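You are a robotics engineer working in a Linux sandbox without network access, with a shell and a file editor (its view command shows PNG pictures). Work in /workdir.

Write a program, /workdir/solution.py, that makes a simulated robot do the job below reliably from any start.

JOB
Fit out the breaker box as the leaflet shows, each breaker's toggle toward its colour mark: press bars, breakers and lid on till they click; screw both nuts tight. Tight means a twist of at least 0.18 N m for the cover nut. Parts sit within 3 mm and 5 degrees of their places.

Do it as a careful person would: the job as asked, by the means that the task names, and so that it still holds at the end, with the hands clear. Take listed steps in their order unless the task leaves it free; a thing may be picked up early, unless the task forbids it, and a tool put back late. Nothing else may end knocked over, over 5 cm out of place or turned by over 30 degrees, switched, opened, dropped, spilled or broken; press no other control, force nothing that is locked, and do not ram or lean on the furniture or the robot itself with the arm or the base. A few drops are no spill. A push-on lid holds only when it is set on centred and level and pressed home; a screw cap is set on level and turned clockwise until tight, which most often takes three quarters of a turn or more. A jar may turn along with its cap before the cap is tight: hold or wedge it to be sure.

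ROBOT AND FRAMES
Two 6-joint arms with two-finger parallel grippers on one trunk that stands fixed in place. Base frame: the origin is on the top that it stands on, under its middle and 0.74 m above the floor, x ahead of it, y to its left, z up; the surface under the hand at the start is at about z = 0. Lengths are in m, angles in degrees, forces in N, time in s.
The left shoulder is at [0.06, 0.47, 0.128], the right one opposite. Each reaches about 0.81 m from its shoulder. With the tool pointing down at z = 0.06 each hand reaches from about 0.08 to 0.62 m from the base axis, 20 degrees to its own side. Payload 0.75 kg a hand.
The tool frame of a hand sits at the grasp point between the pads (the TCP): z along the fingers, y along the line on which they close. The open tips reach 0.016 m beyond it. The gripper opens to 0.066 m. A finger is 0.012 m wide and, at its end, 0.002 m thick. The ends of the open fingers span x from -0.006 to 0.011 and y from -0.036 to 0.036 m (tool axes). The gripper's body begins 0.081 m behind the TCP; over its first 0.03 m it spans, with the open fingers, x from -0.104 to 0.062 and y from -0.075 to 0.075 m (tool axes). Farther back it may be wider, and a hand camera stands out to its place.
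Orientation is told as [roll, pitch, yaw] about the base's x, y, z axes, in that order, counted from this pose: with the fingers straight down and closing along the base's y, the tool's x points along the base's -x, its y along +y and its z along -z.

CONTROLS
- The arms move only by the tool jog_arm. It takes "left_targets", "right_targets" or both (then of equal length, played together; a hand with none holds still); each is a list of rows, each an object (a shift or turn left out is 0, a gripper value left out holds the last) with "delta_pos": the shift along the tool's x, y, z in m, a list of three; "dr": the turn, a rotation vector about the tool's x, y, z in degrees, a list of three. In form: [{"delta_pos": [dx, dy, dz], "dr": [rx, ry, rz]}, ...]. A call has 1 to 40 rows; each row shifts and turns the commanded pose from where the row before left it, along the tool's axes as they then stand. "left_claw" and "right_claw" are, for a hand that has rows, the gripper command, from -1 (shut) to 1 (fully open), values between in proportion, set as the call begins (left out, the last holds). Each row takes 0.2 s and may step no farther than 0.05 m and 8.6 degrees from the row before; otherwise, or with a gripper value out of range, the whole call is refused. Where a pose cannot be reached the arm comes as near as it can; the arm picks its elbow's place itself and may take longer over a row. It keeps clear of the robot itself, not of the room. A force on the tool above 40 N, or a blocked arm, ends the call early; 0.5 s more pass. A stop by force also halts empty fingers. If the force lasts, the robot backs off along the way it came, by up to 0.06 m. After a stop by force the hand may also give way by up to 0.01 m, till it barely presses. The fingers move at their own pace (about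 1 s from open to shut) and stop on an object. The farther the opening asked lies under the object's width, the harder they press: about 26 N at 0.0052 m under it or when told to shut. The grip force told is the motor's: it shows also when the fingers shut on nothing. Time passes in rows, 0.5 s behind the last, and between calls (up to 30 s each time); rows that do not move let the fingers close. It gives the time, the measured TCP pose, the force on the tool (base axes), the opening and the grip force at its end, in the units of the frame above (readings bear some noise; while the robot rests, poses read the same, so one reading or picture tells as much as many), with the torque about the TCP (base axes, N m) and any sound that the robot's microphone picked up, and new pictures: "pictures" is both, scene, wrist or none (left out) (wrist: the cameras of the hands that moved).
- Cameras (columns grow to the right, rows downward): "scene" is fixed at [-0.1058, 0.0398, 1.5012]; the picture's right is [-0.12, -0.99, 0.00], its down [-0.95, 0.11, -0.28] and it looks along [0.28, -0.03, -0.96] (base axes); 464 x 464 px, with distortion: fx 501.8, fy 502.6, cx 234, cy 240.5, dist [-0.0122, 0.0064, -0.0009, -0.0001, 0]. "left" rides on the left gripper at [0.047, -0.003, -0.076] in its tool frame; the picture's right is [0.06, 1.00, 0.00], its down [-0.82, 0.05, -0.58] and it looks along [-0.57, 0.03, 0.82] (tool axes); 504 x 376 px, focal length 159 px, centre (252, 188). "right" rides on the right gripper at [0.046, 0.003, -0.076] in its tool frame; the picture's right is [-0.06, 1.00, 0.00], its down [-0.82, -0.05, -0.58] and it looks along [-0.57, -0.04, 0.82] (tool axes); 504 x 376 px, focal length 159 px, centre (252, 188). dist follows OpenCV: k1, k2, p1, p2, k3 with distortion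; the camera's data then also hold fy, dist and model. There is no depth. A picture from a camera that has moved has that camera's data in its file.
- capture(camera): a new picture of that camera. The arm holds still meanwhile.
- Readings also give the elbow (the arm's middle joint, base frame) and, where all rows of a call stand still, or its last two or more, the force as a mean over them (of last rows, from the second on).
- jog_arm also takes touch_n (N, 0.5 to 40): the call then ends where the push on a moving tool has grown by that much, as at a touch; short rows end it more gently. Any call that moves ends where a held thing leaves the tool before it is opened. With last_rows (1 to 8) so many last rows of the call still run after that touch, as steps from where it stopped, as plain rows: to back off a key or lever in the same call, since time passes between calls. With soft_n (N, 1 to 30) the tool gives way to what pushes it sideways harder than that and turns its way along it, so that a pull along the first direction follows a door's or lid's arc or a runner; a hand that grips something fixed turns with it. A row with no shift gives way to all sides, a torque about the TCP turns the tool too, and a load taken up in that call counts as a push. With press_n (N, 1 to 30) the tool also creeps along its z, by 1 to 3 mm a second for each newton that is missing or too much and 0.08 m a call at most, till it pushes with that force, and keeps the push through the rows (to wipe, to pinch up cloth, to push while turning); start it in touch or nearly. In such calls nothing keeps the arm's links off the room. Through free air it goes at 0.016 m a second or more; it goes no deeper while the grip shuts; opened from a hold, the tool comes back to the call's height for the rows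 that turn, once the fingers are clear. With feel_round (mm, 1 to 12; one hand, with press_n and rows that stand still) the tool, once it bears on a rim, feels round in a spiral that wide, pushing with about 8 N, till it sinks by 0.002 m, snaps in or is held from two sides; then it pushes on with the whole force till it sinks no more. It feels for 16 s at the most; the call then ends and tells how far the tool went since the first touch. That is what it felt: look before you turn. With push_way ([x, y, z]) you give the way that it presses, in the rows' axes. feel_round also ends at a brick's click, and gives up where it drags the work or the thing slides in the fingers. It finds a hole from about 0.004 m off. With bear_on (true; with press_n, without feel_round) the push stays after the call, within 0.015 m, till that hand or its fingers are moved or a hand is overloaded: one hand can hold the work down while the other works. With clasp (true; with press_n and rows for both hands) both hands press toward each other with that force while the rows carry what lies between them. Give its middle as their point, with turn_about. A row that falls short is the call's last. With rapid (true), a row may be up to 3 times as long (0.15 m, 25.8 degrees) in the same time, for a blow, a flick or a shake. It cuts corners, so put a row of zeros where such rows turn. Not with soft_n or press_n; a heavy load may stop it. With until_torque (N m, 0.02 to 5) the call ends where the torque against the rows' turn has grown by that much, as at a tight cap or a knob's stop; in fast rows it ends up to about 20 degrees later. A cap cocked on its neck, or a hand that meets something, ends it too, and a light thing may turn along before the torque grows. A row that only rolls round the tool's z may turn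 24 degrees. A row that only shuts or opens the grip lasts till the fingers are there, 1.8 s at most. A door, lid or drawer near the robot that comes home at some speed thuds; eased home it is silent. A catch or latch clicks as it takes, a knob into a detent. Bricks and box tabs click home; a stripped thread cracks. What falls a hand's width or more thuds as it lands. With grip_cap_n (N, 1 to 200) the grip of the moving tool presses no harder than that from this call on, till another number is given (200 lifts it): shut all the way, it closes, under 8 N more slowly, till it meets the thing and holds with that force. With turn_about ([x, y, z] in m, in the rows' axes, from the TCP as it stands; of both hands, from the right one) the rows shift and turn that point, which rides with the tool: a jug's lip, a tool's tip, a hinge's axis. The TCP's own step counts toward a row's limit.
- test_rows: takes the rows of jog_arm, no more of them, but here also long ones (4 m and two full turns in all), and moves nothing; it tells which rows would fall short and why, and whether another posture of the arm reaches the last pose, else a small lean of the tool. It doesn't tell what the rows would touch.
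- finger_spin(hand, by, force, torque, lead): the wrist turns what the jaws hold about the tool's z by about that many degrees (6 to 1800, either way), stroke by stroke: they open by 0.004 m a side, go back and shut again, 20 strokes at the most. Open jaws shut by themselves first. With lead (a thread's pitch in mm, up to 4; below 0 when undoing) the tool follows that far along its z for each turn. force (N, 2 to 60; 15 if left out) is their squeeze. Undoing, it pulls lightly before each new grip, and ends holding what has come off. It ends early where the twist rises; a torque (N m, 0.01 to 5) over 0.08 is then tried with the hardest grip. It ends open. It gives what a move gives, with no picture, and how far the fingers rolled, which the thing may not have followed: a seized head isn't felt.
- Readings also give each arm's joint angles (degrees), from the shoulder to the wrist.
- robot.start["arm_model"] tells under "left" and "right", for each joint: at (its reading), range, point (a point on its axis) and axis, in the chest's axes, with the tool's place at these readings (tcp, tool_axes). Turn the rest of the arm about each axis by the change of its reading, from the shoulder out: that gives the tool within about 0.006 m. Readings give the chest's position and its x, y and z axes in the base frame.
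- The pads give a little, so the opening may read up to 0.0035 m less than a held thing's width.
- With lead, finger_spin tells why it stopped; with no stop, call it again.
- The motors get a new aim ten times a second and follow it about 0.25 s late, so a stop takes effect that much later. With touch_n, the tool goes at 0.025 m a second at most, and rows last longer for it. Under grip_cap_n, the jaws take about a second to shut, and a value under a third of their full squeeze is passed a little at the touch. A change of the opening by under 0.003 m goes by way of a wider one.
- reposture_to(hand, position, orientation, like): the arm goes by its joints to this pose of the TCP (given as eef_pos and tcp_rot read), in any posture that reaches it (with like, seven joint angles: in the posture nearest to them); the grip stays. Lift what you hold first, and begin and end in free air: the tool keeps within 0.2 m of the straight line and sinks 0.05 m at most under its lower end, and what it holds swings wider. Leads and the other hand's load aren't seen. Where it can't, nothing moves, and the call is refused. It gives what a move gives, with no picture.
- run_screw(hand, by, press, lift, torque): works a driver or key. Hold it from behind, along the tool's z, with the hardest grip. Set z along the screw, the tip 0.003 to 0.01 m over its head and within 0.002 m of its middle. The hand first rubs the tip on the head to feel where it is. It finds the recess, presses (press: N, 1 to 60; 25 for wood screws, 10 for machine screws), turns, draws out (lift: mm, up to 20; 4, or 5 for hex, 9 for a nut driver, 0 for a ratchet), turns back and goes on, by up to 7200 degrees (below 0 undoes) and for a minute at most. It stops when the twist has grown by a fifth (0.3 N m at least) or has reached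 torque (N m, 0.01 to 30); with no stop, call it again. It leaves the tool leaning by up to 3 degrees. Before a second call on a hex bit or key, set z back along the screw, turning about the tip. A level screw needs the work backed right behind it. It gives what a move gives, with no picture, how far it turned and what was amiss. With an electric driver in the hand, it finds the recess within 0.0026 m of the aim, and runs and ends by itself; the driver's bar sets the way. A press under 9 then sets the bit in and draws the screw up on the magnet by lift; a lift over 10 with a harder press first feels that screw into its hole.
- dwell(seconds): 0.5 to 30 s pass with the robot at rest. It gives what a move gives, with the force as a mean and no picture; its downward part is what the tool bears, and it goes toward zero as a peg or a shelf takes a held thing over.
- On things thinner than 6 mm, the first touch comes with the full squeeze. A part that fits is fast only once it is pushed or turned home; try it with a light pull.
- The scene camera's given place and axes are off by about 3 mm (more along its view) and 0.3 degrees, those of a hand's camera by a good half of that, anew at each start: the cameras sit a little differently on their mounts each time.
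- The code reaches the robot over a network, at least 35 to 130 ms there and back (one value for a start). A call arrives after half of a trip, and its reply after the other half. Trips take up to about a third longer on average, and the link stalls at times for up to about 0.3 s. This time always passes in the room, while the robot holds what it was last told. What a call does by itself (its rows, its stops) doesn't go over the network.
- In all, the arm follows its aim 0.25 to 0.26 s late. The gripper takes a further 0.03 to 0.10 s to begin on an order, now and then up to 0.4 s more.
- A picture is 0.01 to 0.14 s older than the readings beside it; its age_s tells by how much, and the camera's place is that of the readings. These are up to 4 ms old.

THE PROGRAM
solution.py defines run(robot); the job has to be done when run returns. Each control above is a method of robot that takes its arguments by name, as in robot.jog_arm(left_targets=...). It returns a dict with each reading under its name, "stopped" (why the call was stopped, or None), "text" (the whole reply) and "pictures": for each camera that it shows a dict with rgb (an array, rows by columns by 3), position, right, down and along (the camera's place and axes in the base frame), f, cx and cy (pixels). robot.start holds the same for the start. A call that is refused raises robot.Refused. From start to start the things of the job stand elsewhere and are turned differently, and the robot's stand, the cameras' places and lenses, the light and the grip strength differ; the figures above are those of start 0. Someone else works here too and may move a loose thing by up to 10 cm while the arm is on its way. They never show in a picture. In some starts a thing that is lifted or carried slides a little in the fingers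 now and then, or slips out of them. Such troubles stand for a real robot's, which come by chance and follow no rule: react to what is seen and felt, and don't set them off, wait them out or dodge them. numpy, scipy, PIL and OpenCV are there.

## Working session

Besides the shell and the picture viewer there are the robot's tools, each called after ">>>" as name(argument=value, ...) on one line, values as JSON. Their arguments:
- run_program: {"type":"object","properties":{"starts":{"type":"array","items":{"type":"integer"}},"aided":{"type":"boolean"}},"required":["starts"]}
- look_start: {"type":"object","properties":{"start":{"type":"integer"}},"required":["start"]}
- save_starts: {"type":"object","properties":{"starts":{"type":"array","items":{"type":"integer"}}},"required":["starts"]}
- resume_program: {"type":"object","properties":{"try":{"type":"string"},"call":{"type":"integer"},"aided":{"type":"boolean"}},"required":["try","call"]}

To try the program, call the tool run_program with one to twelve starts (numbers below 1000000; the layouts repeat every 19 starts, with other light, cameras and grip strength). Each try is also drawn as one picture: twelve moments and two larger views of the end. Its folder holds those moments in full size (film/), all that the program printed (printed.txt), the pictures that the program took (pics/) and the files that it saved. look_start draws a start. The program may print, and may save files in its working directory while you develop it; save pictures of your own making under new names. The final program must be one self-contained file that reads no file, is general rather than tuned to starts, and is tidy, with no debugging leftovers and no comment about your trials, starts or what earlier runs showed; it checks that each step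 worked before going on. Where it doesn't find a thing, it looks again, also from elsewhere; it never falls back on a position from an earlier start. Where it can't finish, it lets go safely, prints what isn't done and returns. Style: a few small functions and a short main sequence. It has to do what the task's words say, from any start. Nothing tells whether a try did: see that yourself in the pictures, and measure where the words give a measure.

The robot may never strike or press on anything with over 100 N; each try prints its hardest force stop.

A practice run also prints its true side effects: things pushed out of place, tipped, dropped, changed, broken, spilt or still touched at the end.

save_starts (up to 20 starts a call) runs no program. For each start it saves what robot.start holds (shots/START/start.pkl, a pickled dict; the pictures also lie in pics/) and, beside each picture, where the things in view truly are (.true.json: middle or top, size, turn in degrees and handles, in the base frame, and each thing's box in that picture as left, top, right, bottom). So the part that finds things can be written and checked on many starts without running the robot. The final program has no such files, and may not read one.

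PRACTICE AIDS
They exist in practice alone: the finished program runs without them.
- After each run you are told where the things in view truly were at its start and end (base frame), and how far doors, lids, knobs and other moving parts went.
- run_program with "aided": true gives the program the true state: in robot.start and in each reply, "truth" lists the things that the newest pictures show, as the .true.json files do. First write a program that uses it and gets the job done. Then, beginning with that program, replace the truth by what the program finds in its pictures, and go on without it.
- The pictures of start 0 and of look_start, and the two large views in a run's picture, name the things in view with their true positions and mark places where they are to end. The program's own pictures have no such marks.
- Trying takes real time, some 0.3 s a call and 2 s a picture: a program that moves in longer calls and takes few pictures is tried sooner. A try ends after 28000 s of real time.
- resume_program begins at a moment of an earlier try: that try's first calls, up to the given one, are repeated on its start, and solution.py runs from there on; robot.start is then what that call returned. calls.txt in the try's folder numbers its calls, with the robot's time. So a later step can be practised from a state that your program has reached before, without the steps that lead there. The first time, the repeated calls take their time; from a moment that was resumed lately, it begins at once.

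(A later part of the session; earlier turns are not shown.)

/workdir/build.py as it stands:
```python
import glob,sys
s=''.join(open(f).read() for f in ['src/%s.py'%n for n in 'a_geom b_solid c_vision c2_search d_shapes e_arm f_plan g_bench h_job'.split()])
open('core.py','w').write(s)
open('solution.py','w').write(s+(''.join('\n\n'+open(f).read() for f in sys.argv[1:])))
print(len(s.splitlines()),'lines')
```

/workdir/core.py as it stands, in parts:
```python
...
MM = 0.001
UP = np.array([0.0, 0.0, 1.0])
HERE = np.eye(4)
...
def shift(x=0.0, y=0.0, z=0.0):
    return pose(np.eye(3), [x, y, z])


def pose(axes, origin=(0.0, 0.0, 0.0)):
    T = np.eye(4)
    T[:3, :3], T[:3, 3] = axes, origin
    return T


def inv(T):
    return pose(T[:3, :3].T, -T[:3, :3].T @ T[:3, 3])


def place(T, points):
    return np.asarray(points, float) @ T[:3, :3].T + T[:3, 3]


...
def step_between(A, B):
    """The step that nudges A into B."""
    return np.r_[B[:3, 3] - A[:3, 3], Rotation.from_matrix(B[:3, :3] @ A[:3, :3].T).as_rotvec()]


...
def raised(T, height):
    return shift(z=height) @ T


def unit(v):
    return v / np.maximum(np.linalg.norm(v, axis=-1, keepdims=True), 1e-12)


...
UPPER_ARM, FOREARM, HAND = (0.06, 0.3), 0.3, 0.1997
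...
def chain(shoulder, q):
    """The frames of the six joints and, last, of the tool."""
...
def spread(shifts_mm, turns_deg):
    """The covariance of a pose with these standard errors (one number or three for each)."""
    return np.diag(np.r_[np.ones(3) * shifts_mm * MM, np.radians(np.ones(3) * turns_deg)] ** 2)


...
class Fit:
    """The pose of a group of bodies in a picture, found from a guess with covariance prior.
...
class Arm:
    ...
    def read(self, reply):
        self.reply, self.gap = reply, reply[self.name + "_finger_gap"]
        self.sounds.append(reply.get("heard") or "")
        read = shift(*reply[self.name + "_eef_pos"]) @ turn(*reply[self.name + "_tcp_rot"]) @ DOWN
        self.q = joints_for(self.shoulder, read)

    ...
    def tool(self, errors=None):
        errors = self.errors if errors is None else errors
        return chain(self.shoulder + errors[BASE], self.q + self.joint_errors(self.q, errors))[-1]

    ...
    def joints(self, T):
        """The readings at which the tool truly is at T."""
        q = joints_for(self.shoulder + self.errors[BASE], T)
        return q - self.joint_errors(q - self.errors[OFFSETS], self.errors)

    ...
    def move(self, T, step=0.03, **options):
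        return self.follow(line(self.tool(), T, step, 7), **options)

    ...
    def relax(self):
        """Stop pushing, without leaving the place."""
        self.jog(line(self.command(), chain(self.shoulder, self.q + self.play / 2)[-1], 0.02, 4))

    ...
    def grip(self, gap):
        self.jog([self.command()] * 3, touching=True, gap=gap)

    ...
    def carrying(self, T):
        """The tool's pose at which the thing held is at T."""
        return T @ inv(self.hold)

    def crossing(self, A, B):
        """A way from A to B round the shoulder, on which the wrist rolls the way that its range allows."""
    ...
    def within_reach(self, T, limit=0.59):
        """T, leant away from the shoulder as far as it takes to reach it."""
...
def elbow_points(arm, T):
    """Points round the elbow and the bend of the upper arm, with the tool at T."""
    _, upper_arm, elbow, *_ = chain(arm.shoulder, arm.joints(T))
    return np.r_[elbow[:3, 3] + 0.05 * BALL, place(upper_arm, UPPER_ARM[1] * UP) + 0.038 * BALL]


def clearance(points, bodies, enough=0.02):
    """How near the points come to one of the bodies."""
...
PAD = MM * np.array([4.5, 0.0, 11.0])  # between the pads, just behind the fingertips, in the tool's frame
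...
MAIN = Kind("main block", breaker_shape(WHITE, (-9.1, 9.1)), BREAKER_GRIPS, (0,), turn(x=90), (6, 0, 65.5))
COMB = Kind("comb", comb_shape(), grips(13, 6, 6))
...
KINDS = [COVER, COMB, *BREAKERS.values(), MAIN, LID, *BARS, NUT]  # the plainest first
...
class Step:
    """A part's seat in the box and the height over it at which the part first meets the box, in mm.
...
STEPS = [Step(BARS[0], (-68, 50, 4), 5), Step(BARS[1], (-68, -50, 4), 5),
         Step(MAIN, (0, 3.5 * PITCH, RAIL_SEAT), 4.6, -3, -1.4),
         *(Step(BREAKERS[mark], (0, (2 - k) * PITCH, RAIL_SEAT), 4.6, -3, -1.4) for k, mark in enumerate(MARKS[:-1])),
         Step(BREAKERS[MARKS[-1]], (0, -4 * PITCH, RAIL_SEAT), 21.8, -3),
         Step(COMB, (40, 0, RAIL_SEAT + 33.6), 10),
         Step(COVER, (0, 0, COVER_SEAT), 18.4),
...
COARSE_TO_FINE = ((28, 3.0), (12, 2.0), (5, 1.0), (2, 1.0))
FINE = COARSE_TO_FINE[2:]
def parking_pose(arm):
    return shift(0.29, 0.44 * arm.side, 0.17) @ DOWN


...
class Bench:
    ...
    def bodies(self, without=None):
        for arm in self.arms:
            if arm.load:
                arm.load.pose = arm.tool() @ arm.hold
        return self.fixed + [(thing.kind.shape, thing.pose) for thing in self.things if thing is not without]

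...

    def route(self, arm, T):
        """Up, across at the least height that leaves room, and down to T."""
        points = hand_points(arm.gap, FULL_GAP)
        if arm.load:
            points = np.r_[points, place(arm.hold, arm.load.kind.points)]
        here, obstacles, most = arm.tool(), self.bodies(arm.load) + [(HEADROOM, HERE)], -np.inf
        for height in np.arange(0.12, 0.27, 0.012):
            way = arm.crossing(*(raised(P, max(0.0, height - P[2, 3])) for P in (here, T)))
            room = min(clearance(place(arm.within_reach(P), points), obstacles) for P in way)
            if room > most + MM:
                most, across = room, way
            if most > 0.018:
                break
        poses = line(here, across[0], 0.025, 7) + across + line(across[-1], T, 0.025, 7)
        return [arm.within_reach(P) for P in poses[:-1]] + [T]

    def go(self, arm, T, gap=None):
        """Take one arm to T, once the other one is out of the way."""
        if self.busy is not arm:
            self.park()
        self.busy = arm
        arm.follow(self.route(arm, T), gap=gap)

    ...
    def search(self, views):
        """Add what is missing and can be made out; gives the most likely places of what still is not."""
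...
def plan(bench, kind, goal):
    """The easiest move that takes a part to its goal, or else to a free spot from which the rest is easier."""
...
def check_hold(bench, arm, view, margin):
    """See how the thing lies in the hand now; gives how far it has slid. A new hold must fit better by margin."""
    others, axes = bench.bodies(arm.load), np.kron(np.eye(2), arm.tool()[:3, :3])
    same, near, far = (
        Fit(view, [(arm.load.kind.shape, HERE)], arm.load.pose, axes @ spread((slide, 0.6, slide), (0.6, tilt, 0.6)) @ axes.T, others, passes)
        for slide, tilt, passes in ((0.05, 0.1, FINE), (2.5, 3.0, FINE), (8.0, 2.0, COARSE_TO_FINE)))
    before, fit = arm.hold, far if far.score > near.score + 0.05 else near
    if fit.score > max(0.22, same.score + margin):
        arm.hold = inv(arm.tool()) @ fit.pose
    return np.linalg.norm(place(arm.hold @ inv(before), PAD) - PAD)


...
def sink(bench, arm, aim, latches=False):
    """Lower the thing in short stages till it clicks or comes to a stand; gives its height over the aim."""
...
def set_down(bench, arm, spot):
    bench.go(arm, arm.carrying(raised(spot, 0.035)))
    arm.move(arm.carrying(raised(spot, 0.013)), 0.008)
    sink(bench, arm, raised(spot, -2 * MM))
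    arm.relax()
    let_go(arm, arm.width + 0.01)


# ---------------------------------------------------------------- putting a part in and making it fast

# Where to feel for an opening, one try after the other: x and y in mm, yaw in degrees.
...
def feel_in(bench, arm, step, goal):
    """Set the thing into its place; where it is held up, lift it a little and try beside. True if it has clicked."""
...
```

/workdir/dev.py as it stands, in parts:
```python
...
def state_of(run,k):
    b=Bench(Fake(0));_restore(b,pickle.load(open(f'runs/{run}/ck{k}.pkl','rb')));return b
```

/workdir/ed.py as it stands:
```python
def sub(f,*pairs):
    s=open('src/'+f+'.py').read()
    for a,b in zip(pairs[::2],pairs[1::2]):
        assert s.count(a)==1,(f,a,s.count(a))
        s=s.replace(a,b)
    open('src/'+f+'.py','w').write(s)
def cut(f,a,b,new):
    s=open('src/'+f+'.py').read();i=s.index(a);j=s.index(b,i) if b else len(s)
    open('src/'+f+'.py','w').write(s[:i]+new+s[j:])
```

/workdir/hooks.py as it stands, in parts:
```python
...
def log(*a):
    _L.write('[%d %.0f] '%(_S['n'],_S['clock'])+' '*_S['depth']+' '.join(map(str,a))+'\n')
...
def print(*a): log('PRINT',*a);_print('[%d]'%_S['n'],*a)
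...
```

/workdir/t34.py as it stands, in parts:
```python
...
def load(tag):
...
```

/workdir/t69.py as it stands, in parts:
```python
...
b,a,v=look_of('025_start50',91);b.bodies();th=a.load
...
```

View /workdir/v/a.png

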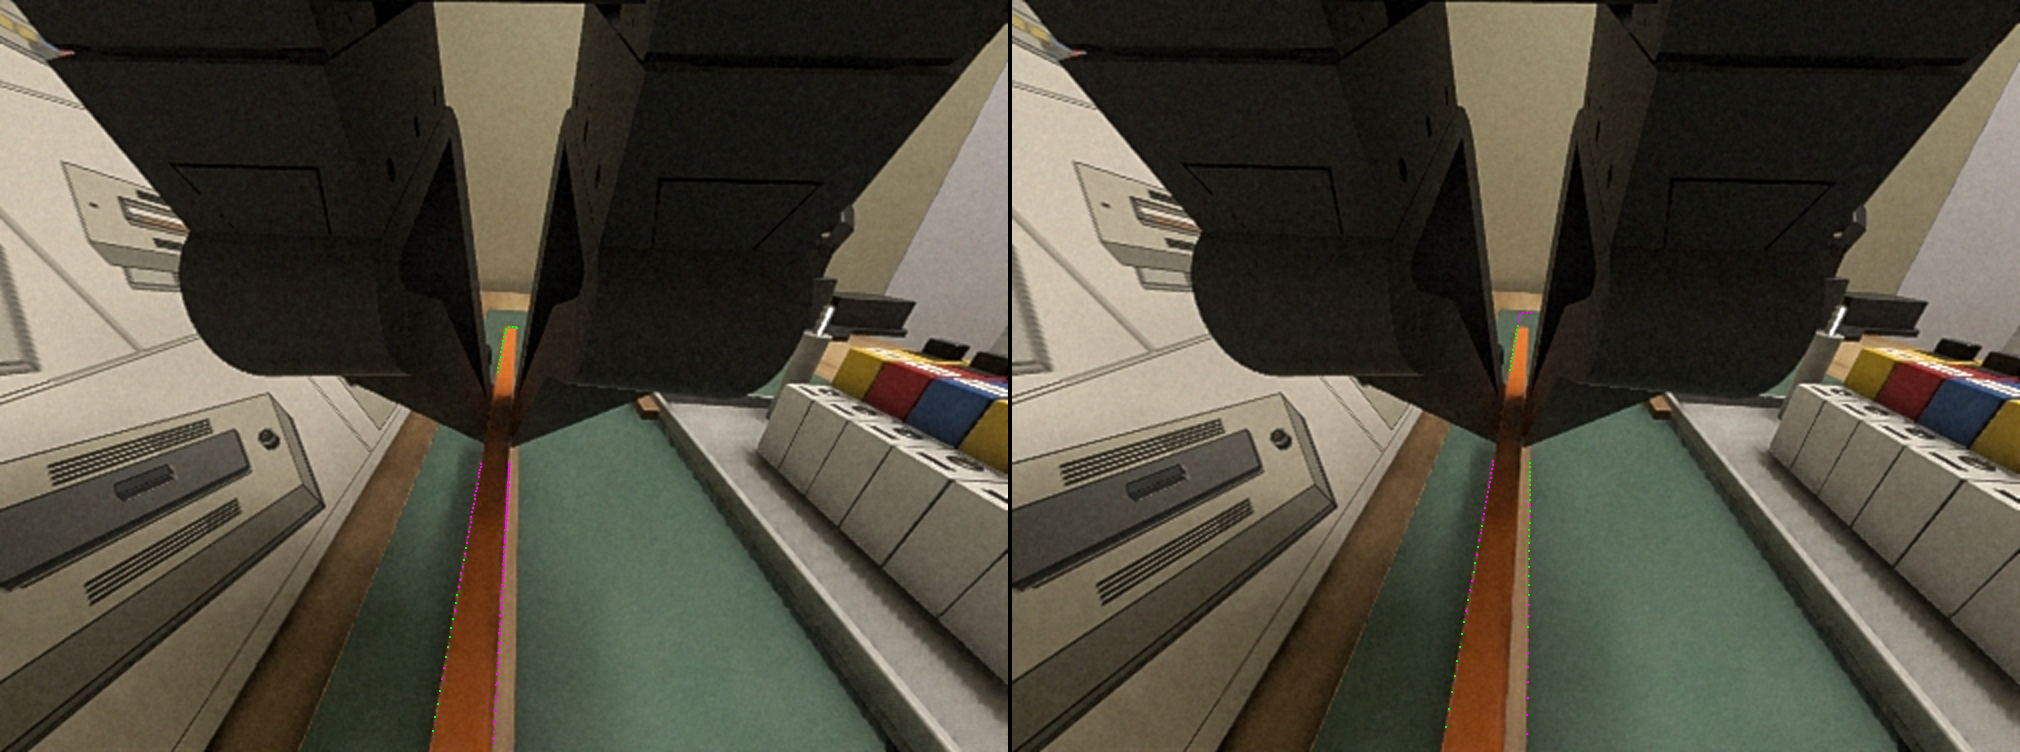

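```bash
cd /workdir; cat > t70.py <<'E'
import re,glob,numpy as np,collections
np.set_printoptions(suppress=True,precision=1)
num=lambda s:np.array(s.split(),float)
cnt=collections.Counter();far=collections.defaultdict(list)
for run in sorted(glob.glob('runs/019*')+glob.glob('runs/02*')):
    try: L=open(run+'/log.txt').read().splitlines()
    except: continue
    ref=None;kind=None
    for i,l in enumerate(L):
        m=re.search(r'< plan (.*?) (left|right) cost \S+ lean (\d+)',l)
        if m: kind,lean=m.group(1),m.group(3);cnt[kind]+=1
        m=re.search(r'refit (.*?) 0\.\d\d .*true-est \[(.*?)\]',l)
        if m and m.group(1)==kind: ref=num(m.group(2))
        m=re.search(r'^\[(\d+).*check_hold m(\S+) slid (\S+) far (\S+) \| true-est \[(.*?)\] yaw (\S+) tilt (\d+)',l)
        if m and ref is not None:
            e=num(m.group(5))-ref;far[kind].append(float(m.group(4)))
            if float(m.group(3))>3.2 or abs(e[2])>4: print(run[5:],m.group(1),kind,'lean',lean,'m',m.group(2),'slid',m.group(3),'far',m.group(4),'resid',e,'tilt',m.group(7))
        if 'no longer held' in l and 'PRINT' in l: print(run[5:],'   LOST',l[:70])
print(cnt);print({k:np.percentile(v,[5,50,95]).round(2).tolist() for k,v in far.items()})
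E
python3 t70.py
```

```text
020_start20    LOST [222 376] PRINT Mishap: the yellow breaker is no longer held as it was
020_start28    LOST [630 964] PRINT Mishap: the lid is no longer held as it was.
020_start36    LOST [179 348] PRINT Mishap: the main block is no longer held as it was.
020_start36    LOST [405 682] PRINT Mishap: the yellow breaker is no longer held as it was
021_start25 156 main block lean 30 m 0.05 slid 3.4 far 0.76 resid [-0.6  1.4  0.9] tilt 2
021_start25 297 blue breaker lean 15 m 0.05 slid 6.6 far 0.58 resid [ 0.6  0.6 -0.1] tilt 1
021_start29 311 red breaker lean 15 m -0.05 slid 3.5 far 0.47 resid [-0.1 -0.2 -0.6] tilt 1
021_start30 654 lid lean 0 m 0.05 slid 3.4 far 0.53 resid [0.8 0.8 2.8] tilt 0
022_start20 125 main block lean 5 m 0.04 slid 3.7 far 0.42 resid [-6.7 -2.2 -1.8] tilt 1
022_start20 269 red breaker lean 10 m -0.05 slid 16.7 far 0.54 resid [-0.6  0.1 -0.3] tilt 0
022_start20 379 cover lean 25 m 0.04 slid 5.0 far 0.74 resid [-0.4 -1.   0.6] tilt 1
023_start32    LOST [421 651] PRINT Mishap: the cover is no longer held as it was.
023_start32 453 cover lean 0 m 0.04 slid 6.9 far 0.78 resid [-0.6 -0.6  1.2] tilt 1
023_start32 642 lid lean 0 m 0.04 slid 3.5 far 0.70 resid [-1.4 -2.2 -1.1] tilt 0
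023_start35 297 red breaker lean 10 m -0.05 slid 3.9 far 0.71 resid [-0.2 -0.6  0.3] tilt 1
023_start37 130 main block lean 25 m 0.04 slid 3.8 far 0.49 resid [-2.4 -0.3 -3.2] tilt 2
023_start37 331 yellow breaker lean 10 m -0.05 slid 44.3 far 0.56 resid [ 0.2 -3.1 -0.3] tilt 13
023_start37    LOST [332 532] PRINT Mishap: the yellow breaker is no longer held as it was
023_start37    LOST [453 812] PRINT Mishap: the yellow breaker is no longer held as it was
023_start53 111 neutral bar lean 0 m 0.04 slid 0.0 far 0.33 resid [-2.8 -2.1 -4.5] tilt 1
023_start53 116 neutral bar lean 0 m 0.12 slid 0.0 far 0.33 resid [-2.4 -1.4 -4.2] tilt 1
023_start53 184 red breaker lean 25 m 0.04 slid 0.0 far 0.49 resid [-2.2 -0.9 -4.4] tilt 1
024_start38 730 nut lean 20 m -0.05 slid 5.1 far 0.59 resid [ 3.4 -0.2  3.8] tilt 1
024_start39 271 blue breaker lean 10 m 0.04 slid 5.0 far 0.46 resid [-2.7 -1.9 -3.2] tilt 1
024_start39 588 lid lean 20 m 0.04 slid 6.0 far 0.65 resid [ 1.4 -1.3 -0.7] tilt 0
024_start40 196 main block lean 25 m 0.04 slid 3.9 far 0.52 resid [-3.7 -0.8 -0.5] tilt 1
024_start40 822 nut lean 30 m -0.05 slid 4.8 far 0.66 resid [1.4 3.4 2.7] tilt 0
024_start40 905 lid lean 5 m 0.04 slid 6.7 far 0.66 resid [-3.8 -1.4 -2. ] tilt 1
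025_start41 161 blue breaker lean 20 m 0.04 slid 5.1 far 0.55 resid [-2.4  0.6 -0.6] tilt 1
025_start41 205 yellow breaker lean 15 m 0.04 slid 4.1 far 0.50 resid [-1.4 -0.7  0.4] tilt 1
025_start41    LOST [283 480] PRINT Mishap: the blue breaker is no longer held as it was.
025_start41    LOST [466 760] PRINT Mishap: the red breaker is no longer held as it was.
025_start43 291 yellow breaker lean 20 m -0.05 slid 14.5 far 0.55 resid [-0.2 -0.5 -0.4] tilt 0
025_start43 409 yellow breaker lean 15 m -0.05 slid 5.5 far 0.52 resid [ 0.3 -0.3  0.6] tilt 1
025_start47 112 neutral bar lean 35 m -0.05 slid 4.0 far 0.58 resid [-0.8 -0.6  3.8] tilt 1
025_start47 120 neutral bar lean 35 m 0.12 slid 0.0 far 0.41 resid [-0.4 -0.7  4.3] tilt 0
025_start47 129 neutral bar lean 35 m 0.07 slid 0.0 far 0.42 resid [-0.2 -0.2  4.3] tilt 3
025_start50 84 earth bar lean 15 m 0.04 slid 0.0 far 0.38 resid [-4.7 -3.2 -5.4] tilt 1
025_start50 88 earth bar lean 15 m 0.12 slid 0.0 far 0.38 resid [-4.8 -3.4 -4.8] tilt 1
025_start50 114 neutral bar lean 0 m 0.12 slid 0.0 far 0.37 resid [-2.6 -2.4 -4.2] tilt 1
025_start50 143 main block lean 20 m 0.04 slid 0.0 far 0.55 resid [-5.2 -3.  -5.3] tilt 1
025_start50 148 main block lean 20 m 0.12 slid 0.0 far 0.60 resid [-4.7 -3.3 -5.4] tilt 1
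025_start50 191 red breaker lean 15 m 0.04 slid 0.0 far 0.35 resid [-2.7 -2.3 -4.3] tilt 1
025_start50 218 yellow breaker lean 15 m 0.04 slid 0.0 far 0.39 resid [-4.3 -2.9 -4.8] tilt 1
025_start50 223 yellow breaker lean 15 m 0.12 slid 0.0 far 0.44 resid [-3.8 -3.2 -4.6] tilt 0
025_start50 368 comb lean 30 m -0.05 slid 9.8 far 0.38 resid [ 1.7  0.  -9.9] tilt 1
Counter({'yellow breaker': 118, 'red breaker': 88, 'blue breaker': 77, 'nut': 76, 'earth bar': 45, 'main block': 43, 'neutral bar': 42, 'cover': 39, 'comb': 32, 'lid': 32})
{'earth bar': [0.28, 0.35, 0.4], 'neutral bar': [0.3, 0.35, 0.44], 'main block': [0.33, 0.5, 0.73], 'blue breaker': [0.39, 0.48, 0.63], 'red breaker': [0.39, 0.48, 0.66], 'yellow breaker': [0.38, 0.46, 0.65], 'comb': [0.3, 0.42, 0.53], 'cover': [0.6, 0.72, 0.81], 'nut': [0.34, 0.5, 0.59], 'lid': [0.38, 0.53, 0.7]}
```

```bash
cd /workdir; cat t31.py; cat > t71.py <<'E'
from dev import *
for run in sorted(glob.glob('runs/02[1-5]*')):
    try: L=pickle.load(open(run+'/looks.pkl','rb'))
    except: continue
    for l0,l1 in zip(L,L[1:]+[None]):
        if l1 is None: break
        for a0,a1 in zip(l0['arms'],l1['arms']):
            if a0['name']==l0['arm'] and a0['load'] is not None and a1['hold'] is not None and (a1['load'] in (None,a0['load'])):
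                d=place(a1['hold']@inv(a0['hold']),PAD)-PAD
                if np.linalg.norm(d)>.003:
                    R=chain(a0['shoulder'],a0['q'])[-1][:3,:3]
                    print(run[5:],l0['n'],KINDS[l0['things'][a0['load']]['kind']].name,'tool',(d*1e3).round(1),'up %.1f'%((R@d)[2]*1e3),'rot',np.degrees(step_between(a0['hold'],a1['hold'])[3:]).round(1))
E
python3 t71.py
```

```text
exec(open('dev.py').read())
for n in map(int,sys.argv[1:]):
    t0=time.time();b=Bench(Fake(n));tr=truth_of(n);c=[t for t in tr if t['name']=='busbar comb'][0]['centre'];fixed_for(b,shift(c[0]-.195,c[1],.009))
    b.things=[Thing(NAMES[t['name']],tpose(t)) for t in tr if t['name'] in NAMES];o=[];worst=[]
    def sim(arm,T,tag):
        P=b.route(arm,T);pts=hand_points(arm.gap)
        if arm.load: pts=np.r_[pts,place(arm.hold,arm.load.kind.points)]
        room=min(clearance(np.r_[place(p,pts),elbow_points(arm,p)],b.bodies(arm.load)) for p in P);aw=max(awkwardness(arm,p) for p in P)
        if room<.004 or aw==np.inf: worst.append('%s room %.0f aw %.0f h %.2f'%(tag,room*1e3,aw,max(p[2,3] for p in P)))
        arm.q=arm.joints(T)
    for a in b.arms: a.q=a.joints(parking_pose(a))
    for st in STEPS:
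        goal=b.box@st.seat
        try:
            for k in range(4):
                m=plan(b,st.kind,goal);a=m.arm;lean=np.degrees(np.arccos(-m.grip.tool[2,2]))
                o.append('%s:%s%.0f/%.1f%s'%(st.kind.name[:3],a.name[0],lean,m.cost,'' if m.final else '(via %.2f %.2f)'%tuple(m.end[:2,3])))
                for x in b.arms:
                    if x is not a: sim(x,parking_pose(x),'park')
                a.gap=m.grip.opening;sim(a,a.within_reach(raised(m.start@m.grip.tool,.05)),st.kind.name+' to');a.gap=m.grip.width
                a.load,a.hold=m.thing,inv(m.grip.tool);sim(a,raised(m.end@m.grip.tool,st.kind.shape.high[2]+.012 if m.final else .03),st.kind.name+' carry');a.load=None;m.thing.pose=m.end
                if m.final: m.thing.step=st;break
        except Mishap as e: o.append('!!'+str(e))
    print(n,' '.join(o),'%.0fs'%(time.time()-t0),worst,flush=True)
021_start25 156 main block tool [-1.3 -0.   3.2] up -3.4 rot [-0.1  1.8 -0.1]
021_start25 297 blue breaker tool [ 1.8 -0.   6.3] up -6.5 rot [-0.1 -0.5 -0. ]
021_start29 311 red breaker tool [0.6 0.1 3.5] up -3.5 rot [ 0.1  0.3 -0.3]
022_start20 125 main block tool [0.1 0.  3.7] up -3.7 rot [ 0.1 -1.3  0. ]
022_start20 269 red breaker tool [-4.4 -0.  16.1] up -16.6 rot [-0.3 -0.2 -0.2]
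022_start20 379 cover tool [ 1.9 -0.   4.6] up -5.0 rot [-0.3 -0.1 -0.1]
023_start32 389 comb tool [0.9 0.1 3. ] up -2.9 rot [-0.1 -2.5 -0. ]
023_start32 453 cover tool [-0.1  0.   6.9] up -6.9 rot [-0.  -0.1  0. ]
023_start32 642 lid tool [1.3 0.  3.2] up -3.2 rot [-0.  -0.7 -0.1]
023_start35 297 red breaker tool [-0.5  0.1  3.8] up -3.8 rot [-0.4 -0.8  0.2]
023_start37 130 main block tool [ 1.4 -0.   3.5] up -3.8 rot [ 0.1 -1.9  0.1]
023_start37 331 yellow breaker tool [-15.6   0.8  41.4] up -43.3 rot [0.1 8.  0.2]
024_start38 730 nut tool [-2.2 -0.2  4.6] up -3.7 rot [-0.1  1.8  0. ]
024_start39 271 blue breaker tool [-0.6  0.   5. ] up -5.0 rot [-0.1 -0.8 -0.2]
024_start39 588 lid tool [-3.6 -0.1  4.8] up -5.7 rot [-0.   0.4  0. ]
024_start40 196 main block tool [1.8 0.  3.5] up -3.9 rot [ 0.  -1.6 -0.2]
024_start40 822 nut tool [-2.5 -0.   4. ] up -2.5 rot [ 0.  -2.9 -0. ]
024_start40 905 lid tool [1.7 0.2 6.5] up -6.7 rot [ 0.1 -1.3 -0. ]
025_start41 161 blue breaker tool [ 1.9 -0.   4.7] up -5.1 rot [-0.   0.2  0. ]
025_start41 205 yellow breaker tool [ 0.8 -0.   4. ] up -4.1 rot [-0.   0.3  0. ]
025_start43 108 neutral bar tool [1.3 0.1 3. ] up -2.9 rot [-0. -1. -0.]
025_start43 291 yellow breaker tool [ 6.2 -0.2 13.1] up -14.4 rot [ 0.2 -0.4 -0.2]
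025_start43 409 yellow breaker tool [ 1.2 -0.1  5.3] up -5.4 rot [ 0.   0.7 -0. ]
025_start47 112 neutral bar tool [-1.  -0.3  3.8] up -3.7 rot [ 0.   0.5 -0.2]
025_start50 368 comb tool [-6.  -1.3 -7.7] up 9.6 rot [-0.5  1.8  0.1]
```

```bash
cd /workdir; python3 - <<'E'
exec(open('ed.py').read())
sub('h_job','''    others, axes = bench.bodies(arm.load), np.kron(np.eye(2), arm.tool()[:3, :3])
    same, near, far = (
        Fit(view, [(arm.load.kind.shape, HERE)], arm.load.pose, axes @ spread((slide, 0.6, slide), (0.6, tilt, 0.6)) @ axes.T, others, passes)
        for slide, tilt, passes in ((0.05, 0.1, FINE), (2.5, 3.0, FINE), (8.0, 2.0, COARSE_TO_FINE)))
    before, fit = arm.hold, far if far.score > near.score + 0.05 else near
''','''    others, across = bench.bodies(arm.load), arm.tool()[:3, 1]
    axes = np.kron(np.eye(2), np.c_[np.cross(across, UP), across, UP])
    same, near, lower = (
        Fit(view, [(arm.load.kind.shape, HERE)], arm.load.pose, axes @ spread((aside, 0.6, down), (0.6, tilt, 0.6)) @ axes.T, others, passes)
        for aside, down, tilt, passes in ((0.05, 0.05, 0.1, FINE), (2.5, 2.5, 3.0, FINE), (2.5, 8.0, 2.0, COARSE_TO_FINE)))
    before, fit = arm.hold, lower if lower.score > near.score + 0.05 and lower.pose[2, 3] < same.pose[2, 3] else near
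''',
'''    bench.go(arm, arm.carrying(raised(spot, 0.035)))
    arm.move(arm.carrying(raised(spot, 0.013)), 0.008)
    sink(bench, arm, raised(spot, -2 * MM))
    arm.relax()
''','''    bench.go(arm, arm.carrying(raised(spot, 0.035)))
    if arm.load.kind is COMB:  # it stands only in the slots of its holder
        with contextlib.suppress(Mishap):
            feel_in(bench, arm, Step(COMB, (0, 0, 0), 9), spot)
    else:
        arm.move(arm.carrying(raised(spot, 0.013)), 0.008)
        sink(bench, arm, raised(spot, -2 * MM))
    arm.relax()
''')
sub('g_bench','''    def route(self, arm, T):''','''    def with_elbow_room(self, arm, T):
        """T, shifted away from the shoulder as far as it takes to keep the elbow off the wall."""
        for _ in range(25):
            if clearance(elbow_points(arm, T), self.fixed) > 5 * MM:
                break
            T = shift(*4 * MM * unit((T[:3, 3] - HAND * T[:3, 2] - arm.shoulder) * [1, 1, 0])) @ T
        return T

    def route(self, arm, T):''',
'''            way = arm.crossing(*(raised(P, max(0.0, height - P[2, 3])) for P in (here, T)))
''','''            way = [self.with_elbow_room(arm, P) for P in arm.crossing(*(raised(P, max(0.0, height - P[2, 3])) for P in (here, T)))]
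''')
E
python3 build.py hooks.py; cat > t72.py <<'E'
from dev import *
b=state_of('025_start46',2);a=b.arms[1];b.arms[0].q=b.arms[0].joints(parking_pose(b.arms[0]))
m=plan(b,MAIN,b.box@STEPS[2].seat);T=a.within_reach(raised(m.start@m.grip.tool,.05));t0=time.time()
P=b.route(a,T);print(time.time()-t0)
for p in P: print((p[:3,3]*1e3).round(),np.degrees(a.joints(p)).round(),round(clearance(elbow_points(a,p),b.fixed)*1e3,1))
E
python3 t72.py; export OMP_NUM_THREADS=1; (python3 t31.py 0 1 2 3 4 5 6 7 8 > o1.txt & python3 t31.py 9 10 11 12 13 14 15 16 17 18 > o2.txt; wait); cat o1.txt o2.txt | sed 's/ ear:.* \([0-9]*s \[\)/ \1/' | cut -c1-300
```

```text
1615 lines
0.05279231071472168
[ 287. -440.  169.] [  6. -24.  35.  -2.  81.   4.] 20.0
[ 287. -440.  169.] [  6. -24.  35.  -2.  81.   4.] 20.0
[ 289. -430.  167.] [  9. -24.  36.  -2.  79.  -0.] 20.0
[ 290. -420.  165.] [ 11. -25.  36.  -3.  78.  -4.] 20.0
[ 291. -409.  164.] [ 14. -25.  37.  -3.  76.  -8.] 20.0
[ 292. -398.  162.] [ 17. -25.  37.  -4.  74. -11.] 20.0
[ 292. -387.  160.] [ 20. -25.  38.  -4.  73. -15.] 20.0
[ 291. -376.  158.] [ 23. -25.  38.  -5.  71. -18.] 20.0
[ 290. -365.  157.] [ 26. -25.  39.  -6.  70. -21.] 16.8
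[ 288. -354.  155.] [ 30. -25.  39.  -7.  69. -24.] 10.5
[ 289. -340.  153.] [ 33. -24.  39.  -9.  67. -27.] 6.6
[ 293. -324.  151.] [ 37. -22.  38. -10.  66. -29.] 5.9
[ 295. -306.  149.] [ 40. -20.  37. -12.  64. -32.] 6.5
[ 293. -291.  148.] [ 44. -19.  36. -14.  63. -34.] 5.8
[ 290. -276.  146.] [ 48. -18.  36. -16.  63. -36.] 6.3
[ 286. -261.  144.] [ 51. -16.  35. -18.  62. -38.] 8.0
[ 279. -249.  142.] [ 55. -15.  35. -20.  62. -40.] 7.8
[ 269. -240.  141.] [ 58. -15.  36. -22.  61. -43.] 5.2
[ 261. -229.  139.] [ 62. -15.  36. -24.  61. -45.] 6.8
[ 250. -221.  137.] [ 66. -14.  36. -26.  62. -47.] 6.0
[ 240. -214.  135.] [ 69. -14.  36. -28.  62. -49.] 6.1
[ 229. -208.  134.] [ 73. -13.  37. -30.  63. -51.] 7.1
[ 217. -205.  132.] [ 76. -14.  38. -31.  63. -54.] 5.2
[ 206. -200.  130.] [ 79. -13.  38. -33.  64. -56.] 7.9
[ 195. -195.  128.] [ 83. -12.  38. -35.  65. -59.] 11.4
[ 185. -186.  127.] [ 86. -10.  37. -36.  66. -62.] 19.5
[ 174. -178.  125.] [ 89.  -9.  36. -37.  67. -65.] 20.0
[ 162. -170.  123.] [ 92.  -7.  35. -38.  69. -68.] 20.0
[ 150. -163.  121.] [ 95.  -5.  34. -39.  70. -72.] 20.0
[ 150. -163.  121.] [ 95.  -5.  34. -39.  70. -72.] 20.0
0 18s []
1 11s []
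2 12s []
3 14s []
4 16s []
5 22s []
6 14s []
7 17s []
8 14s []
9 21s []
10 12s []
11 13s []
12 12s []
13 15s []
14 18s []
15 11s []
16 17s []
17 63s []
18 12s []
```

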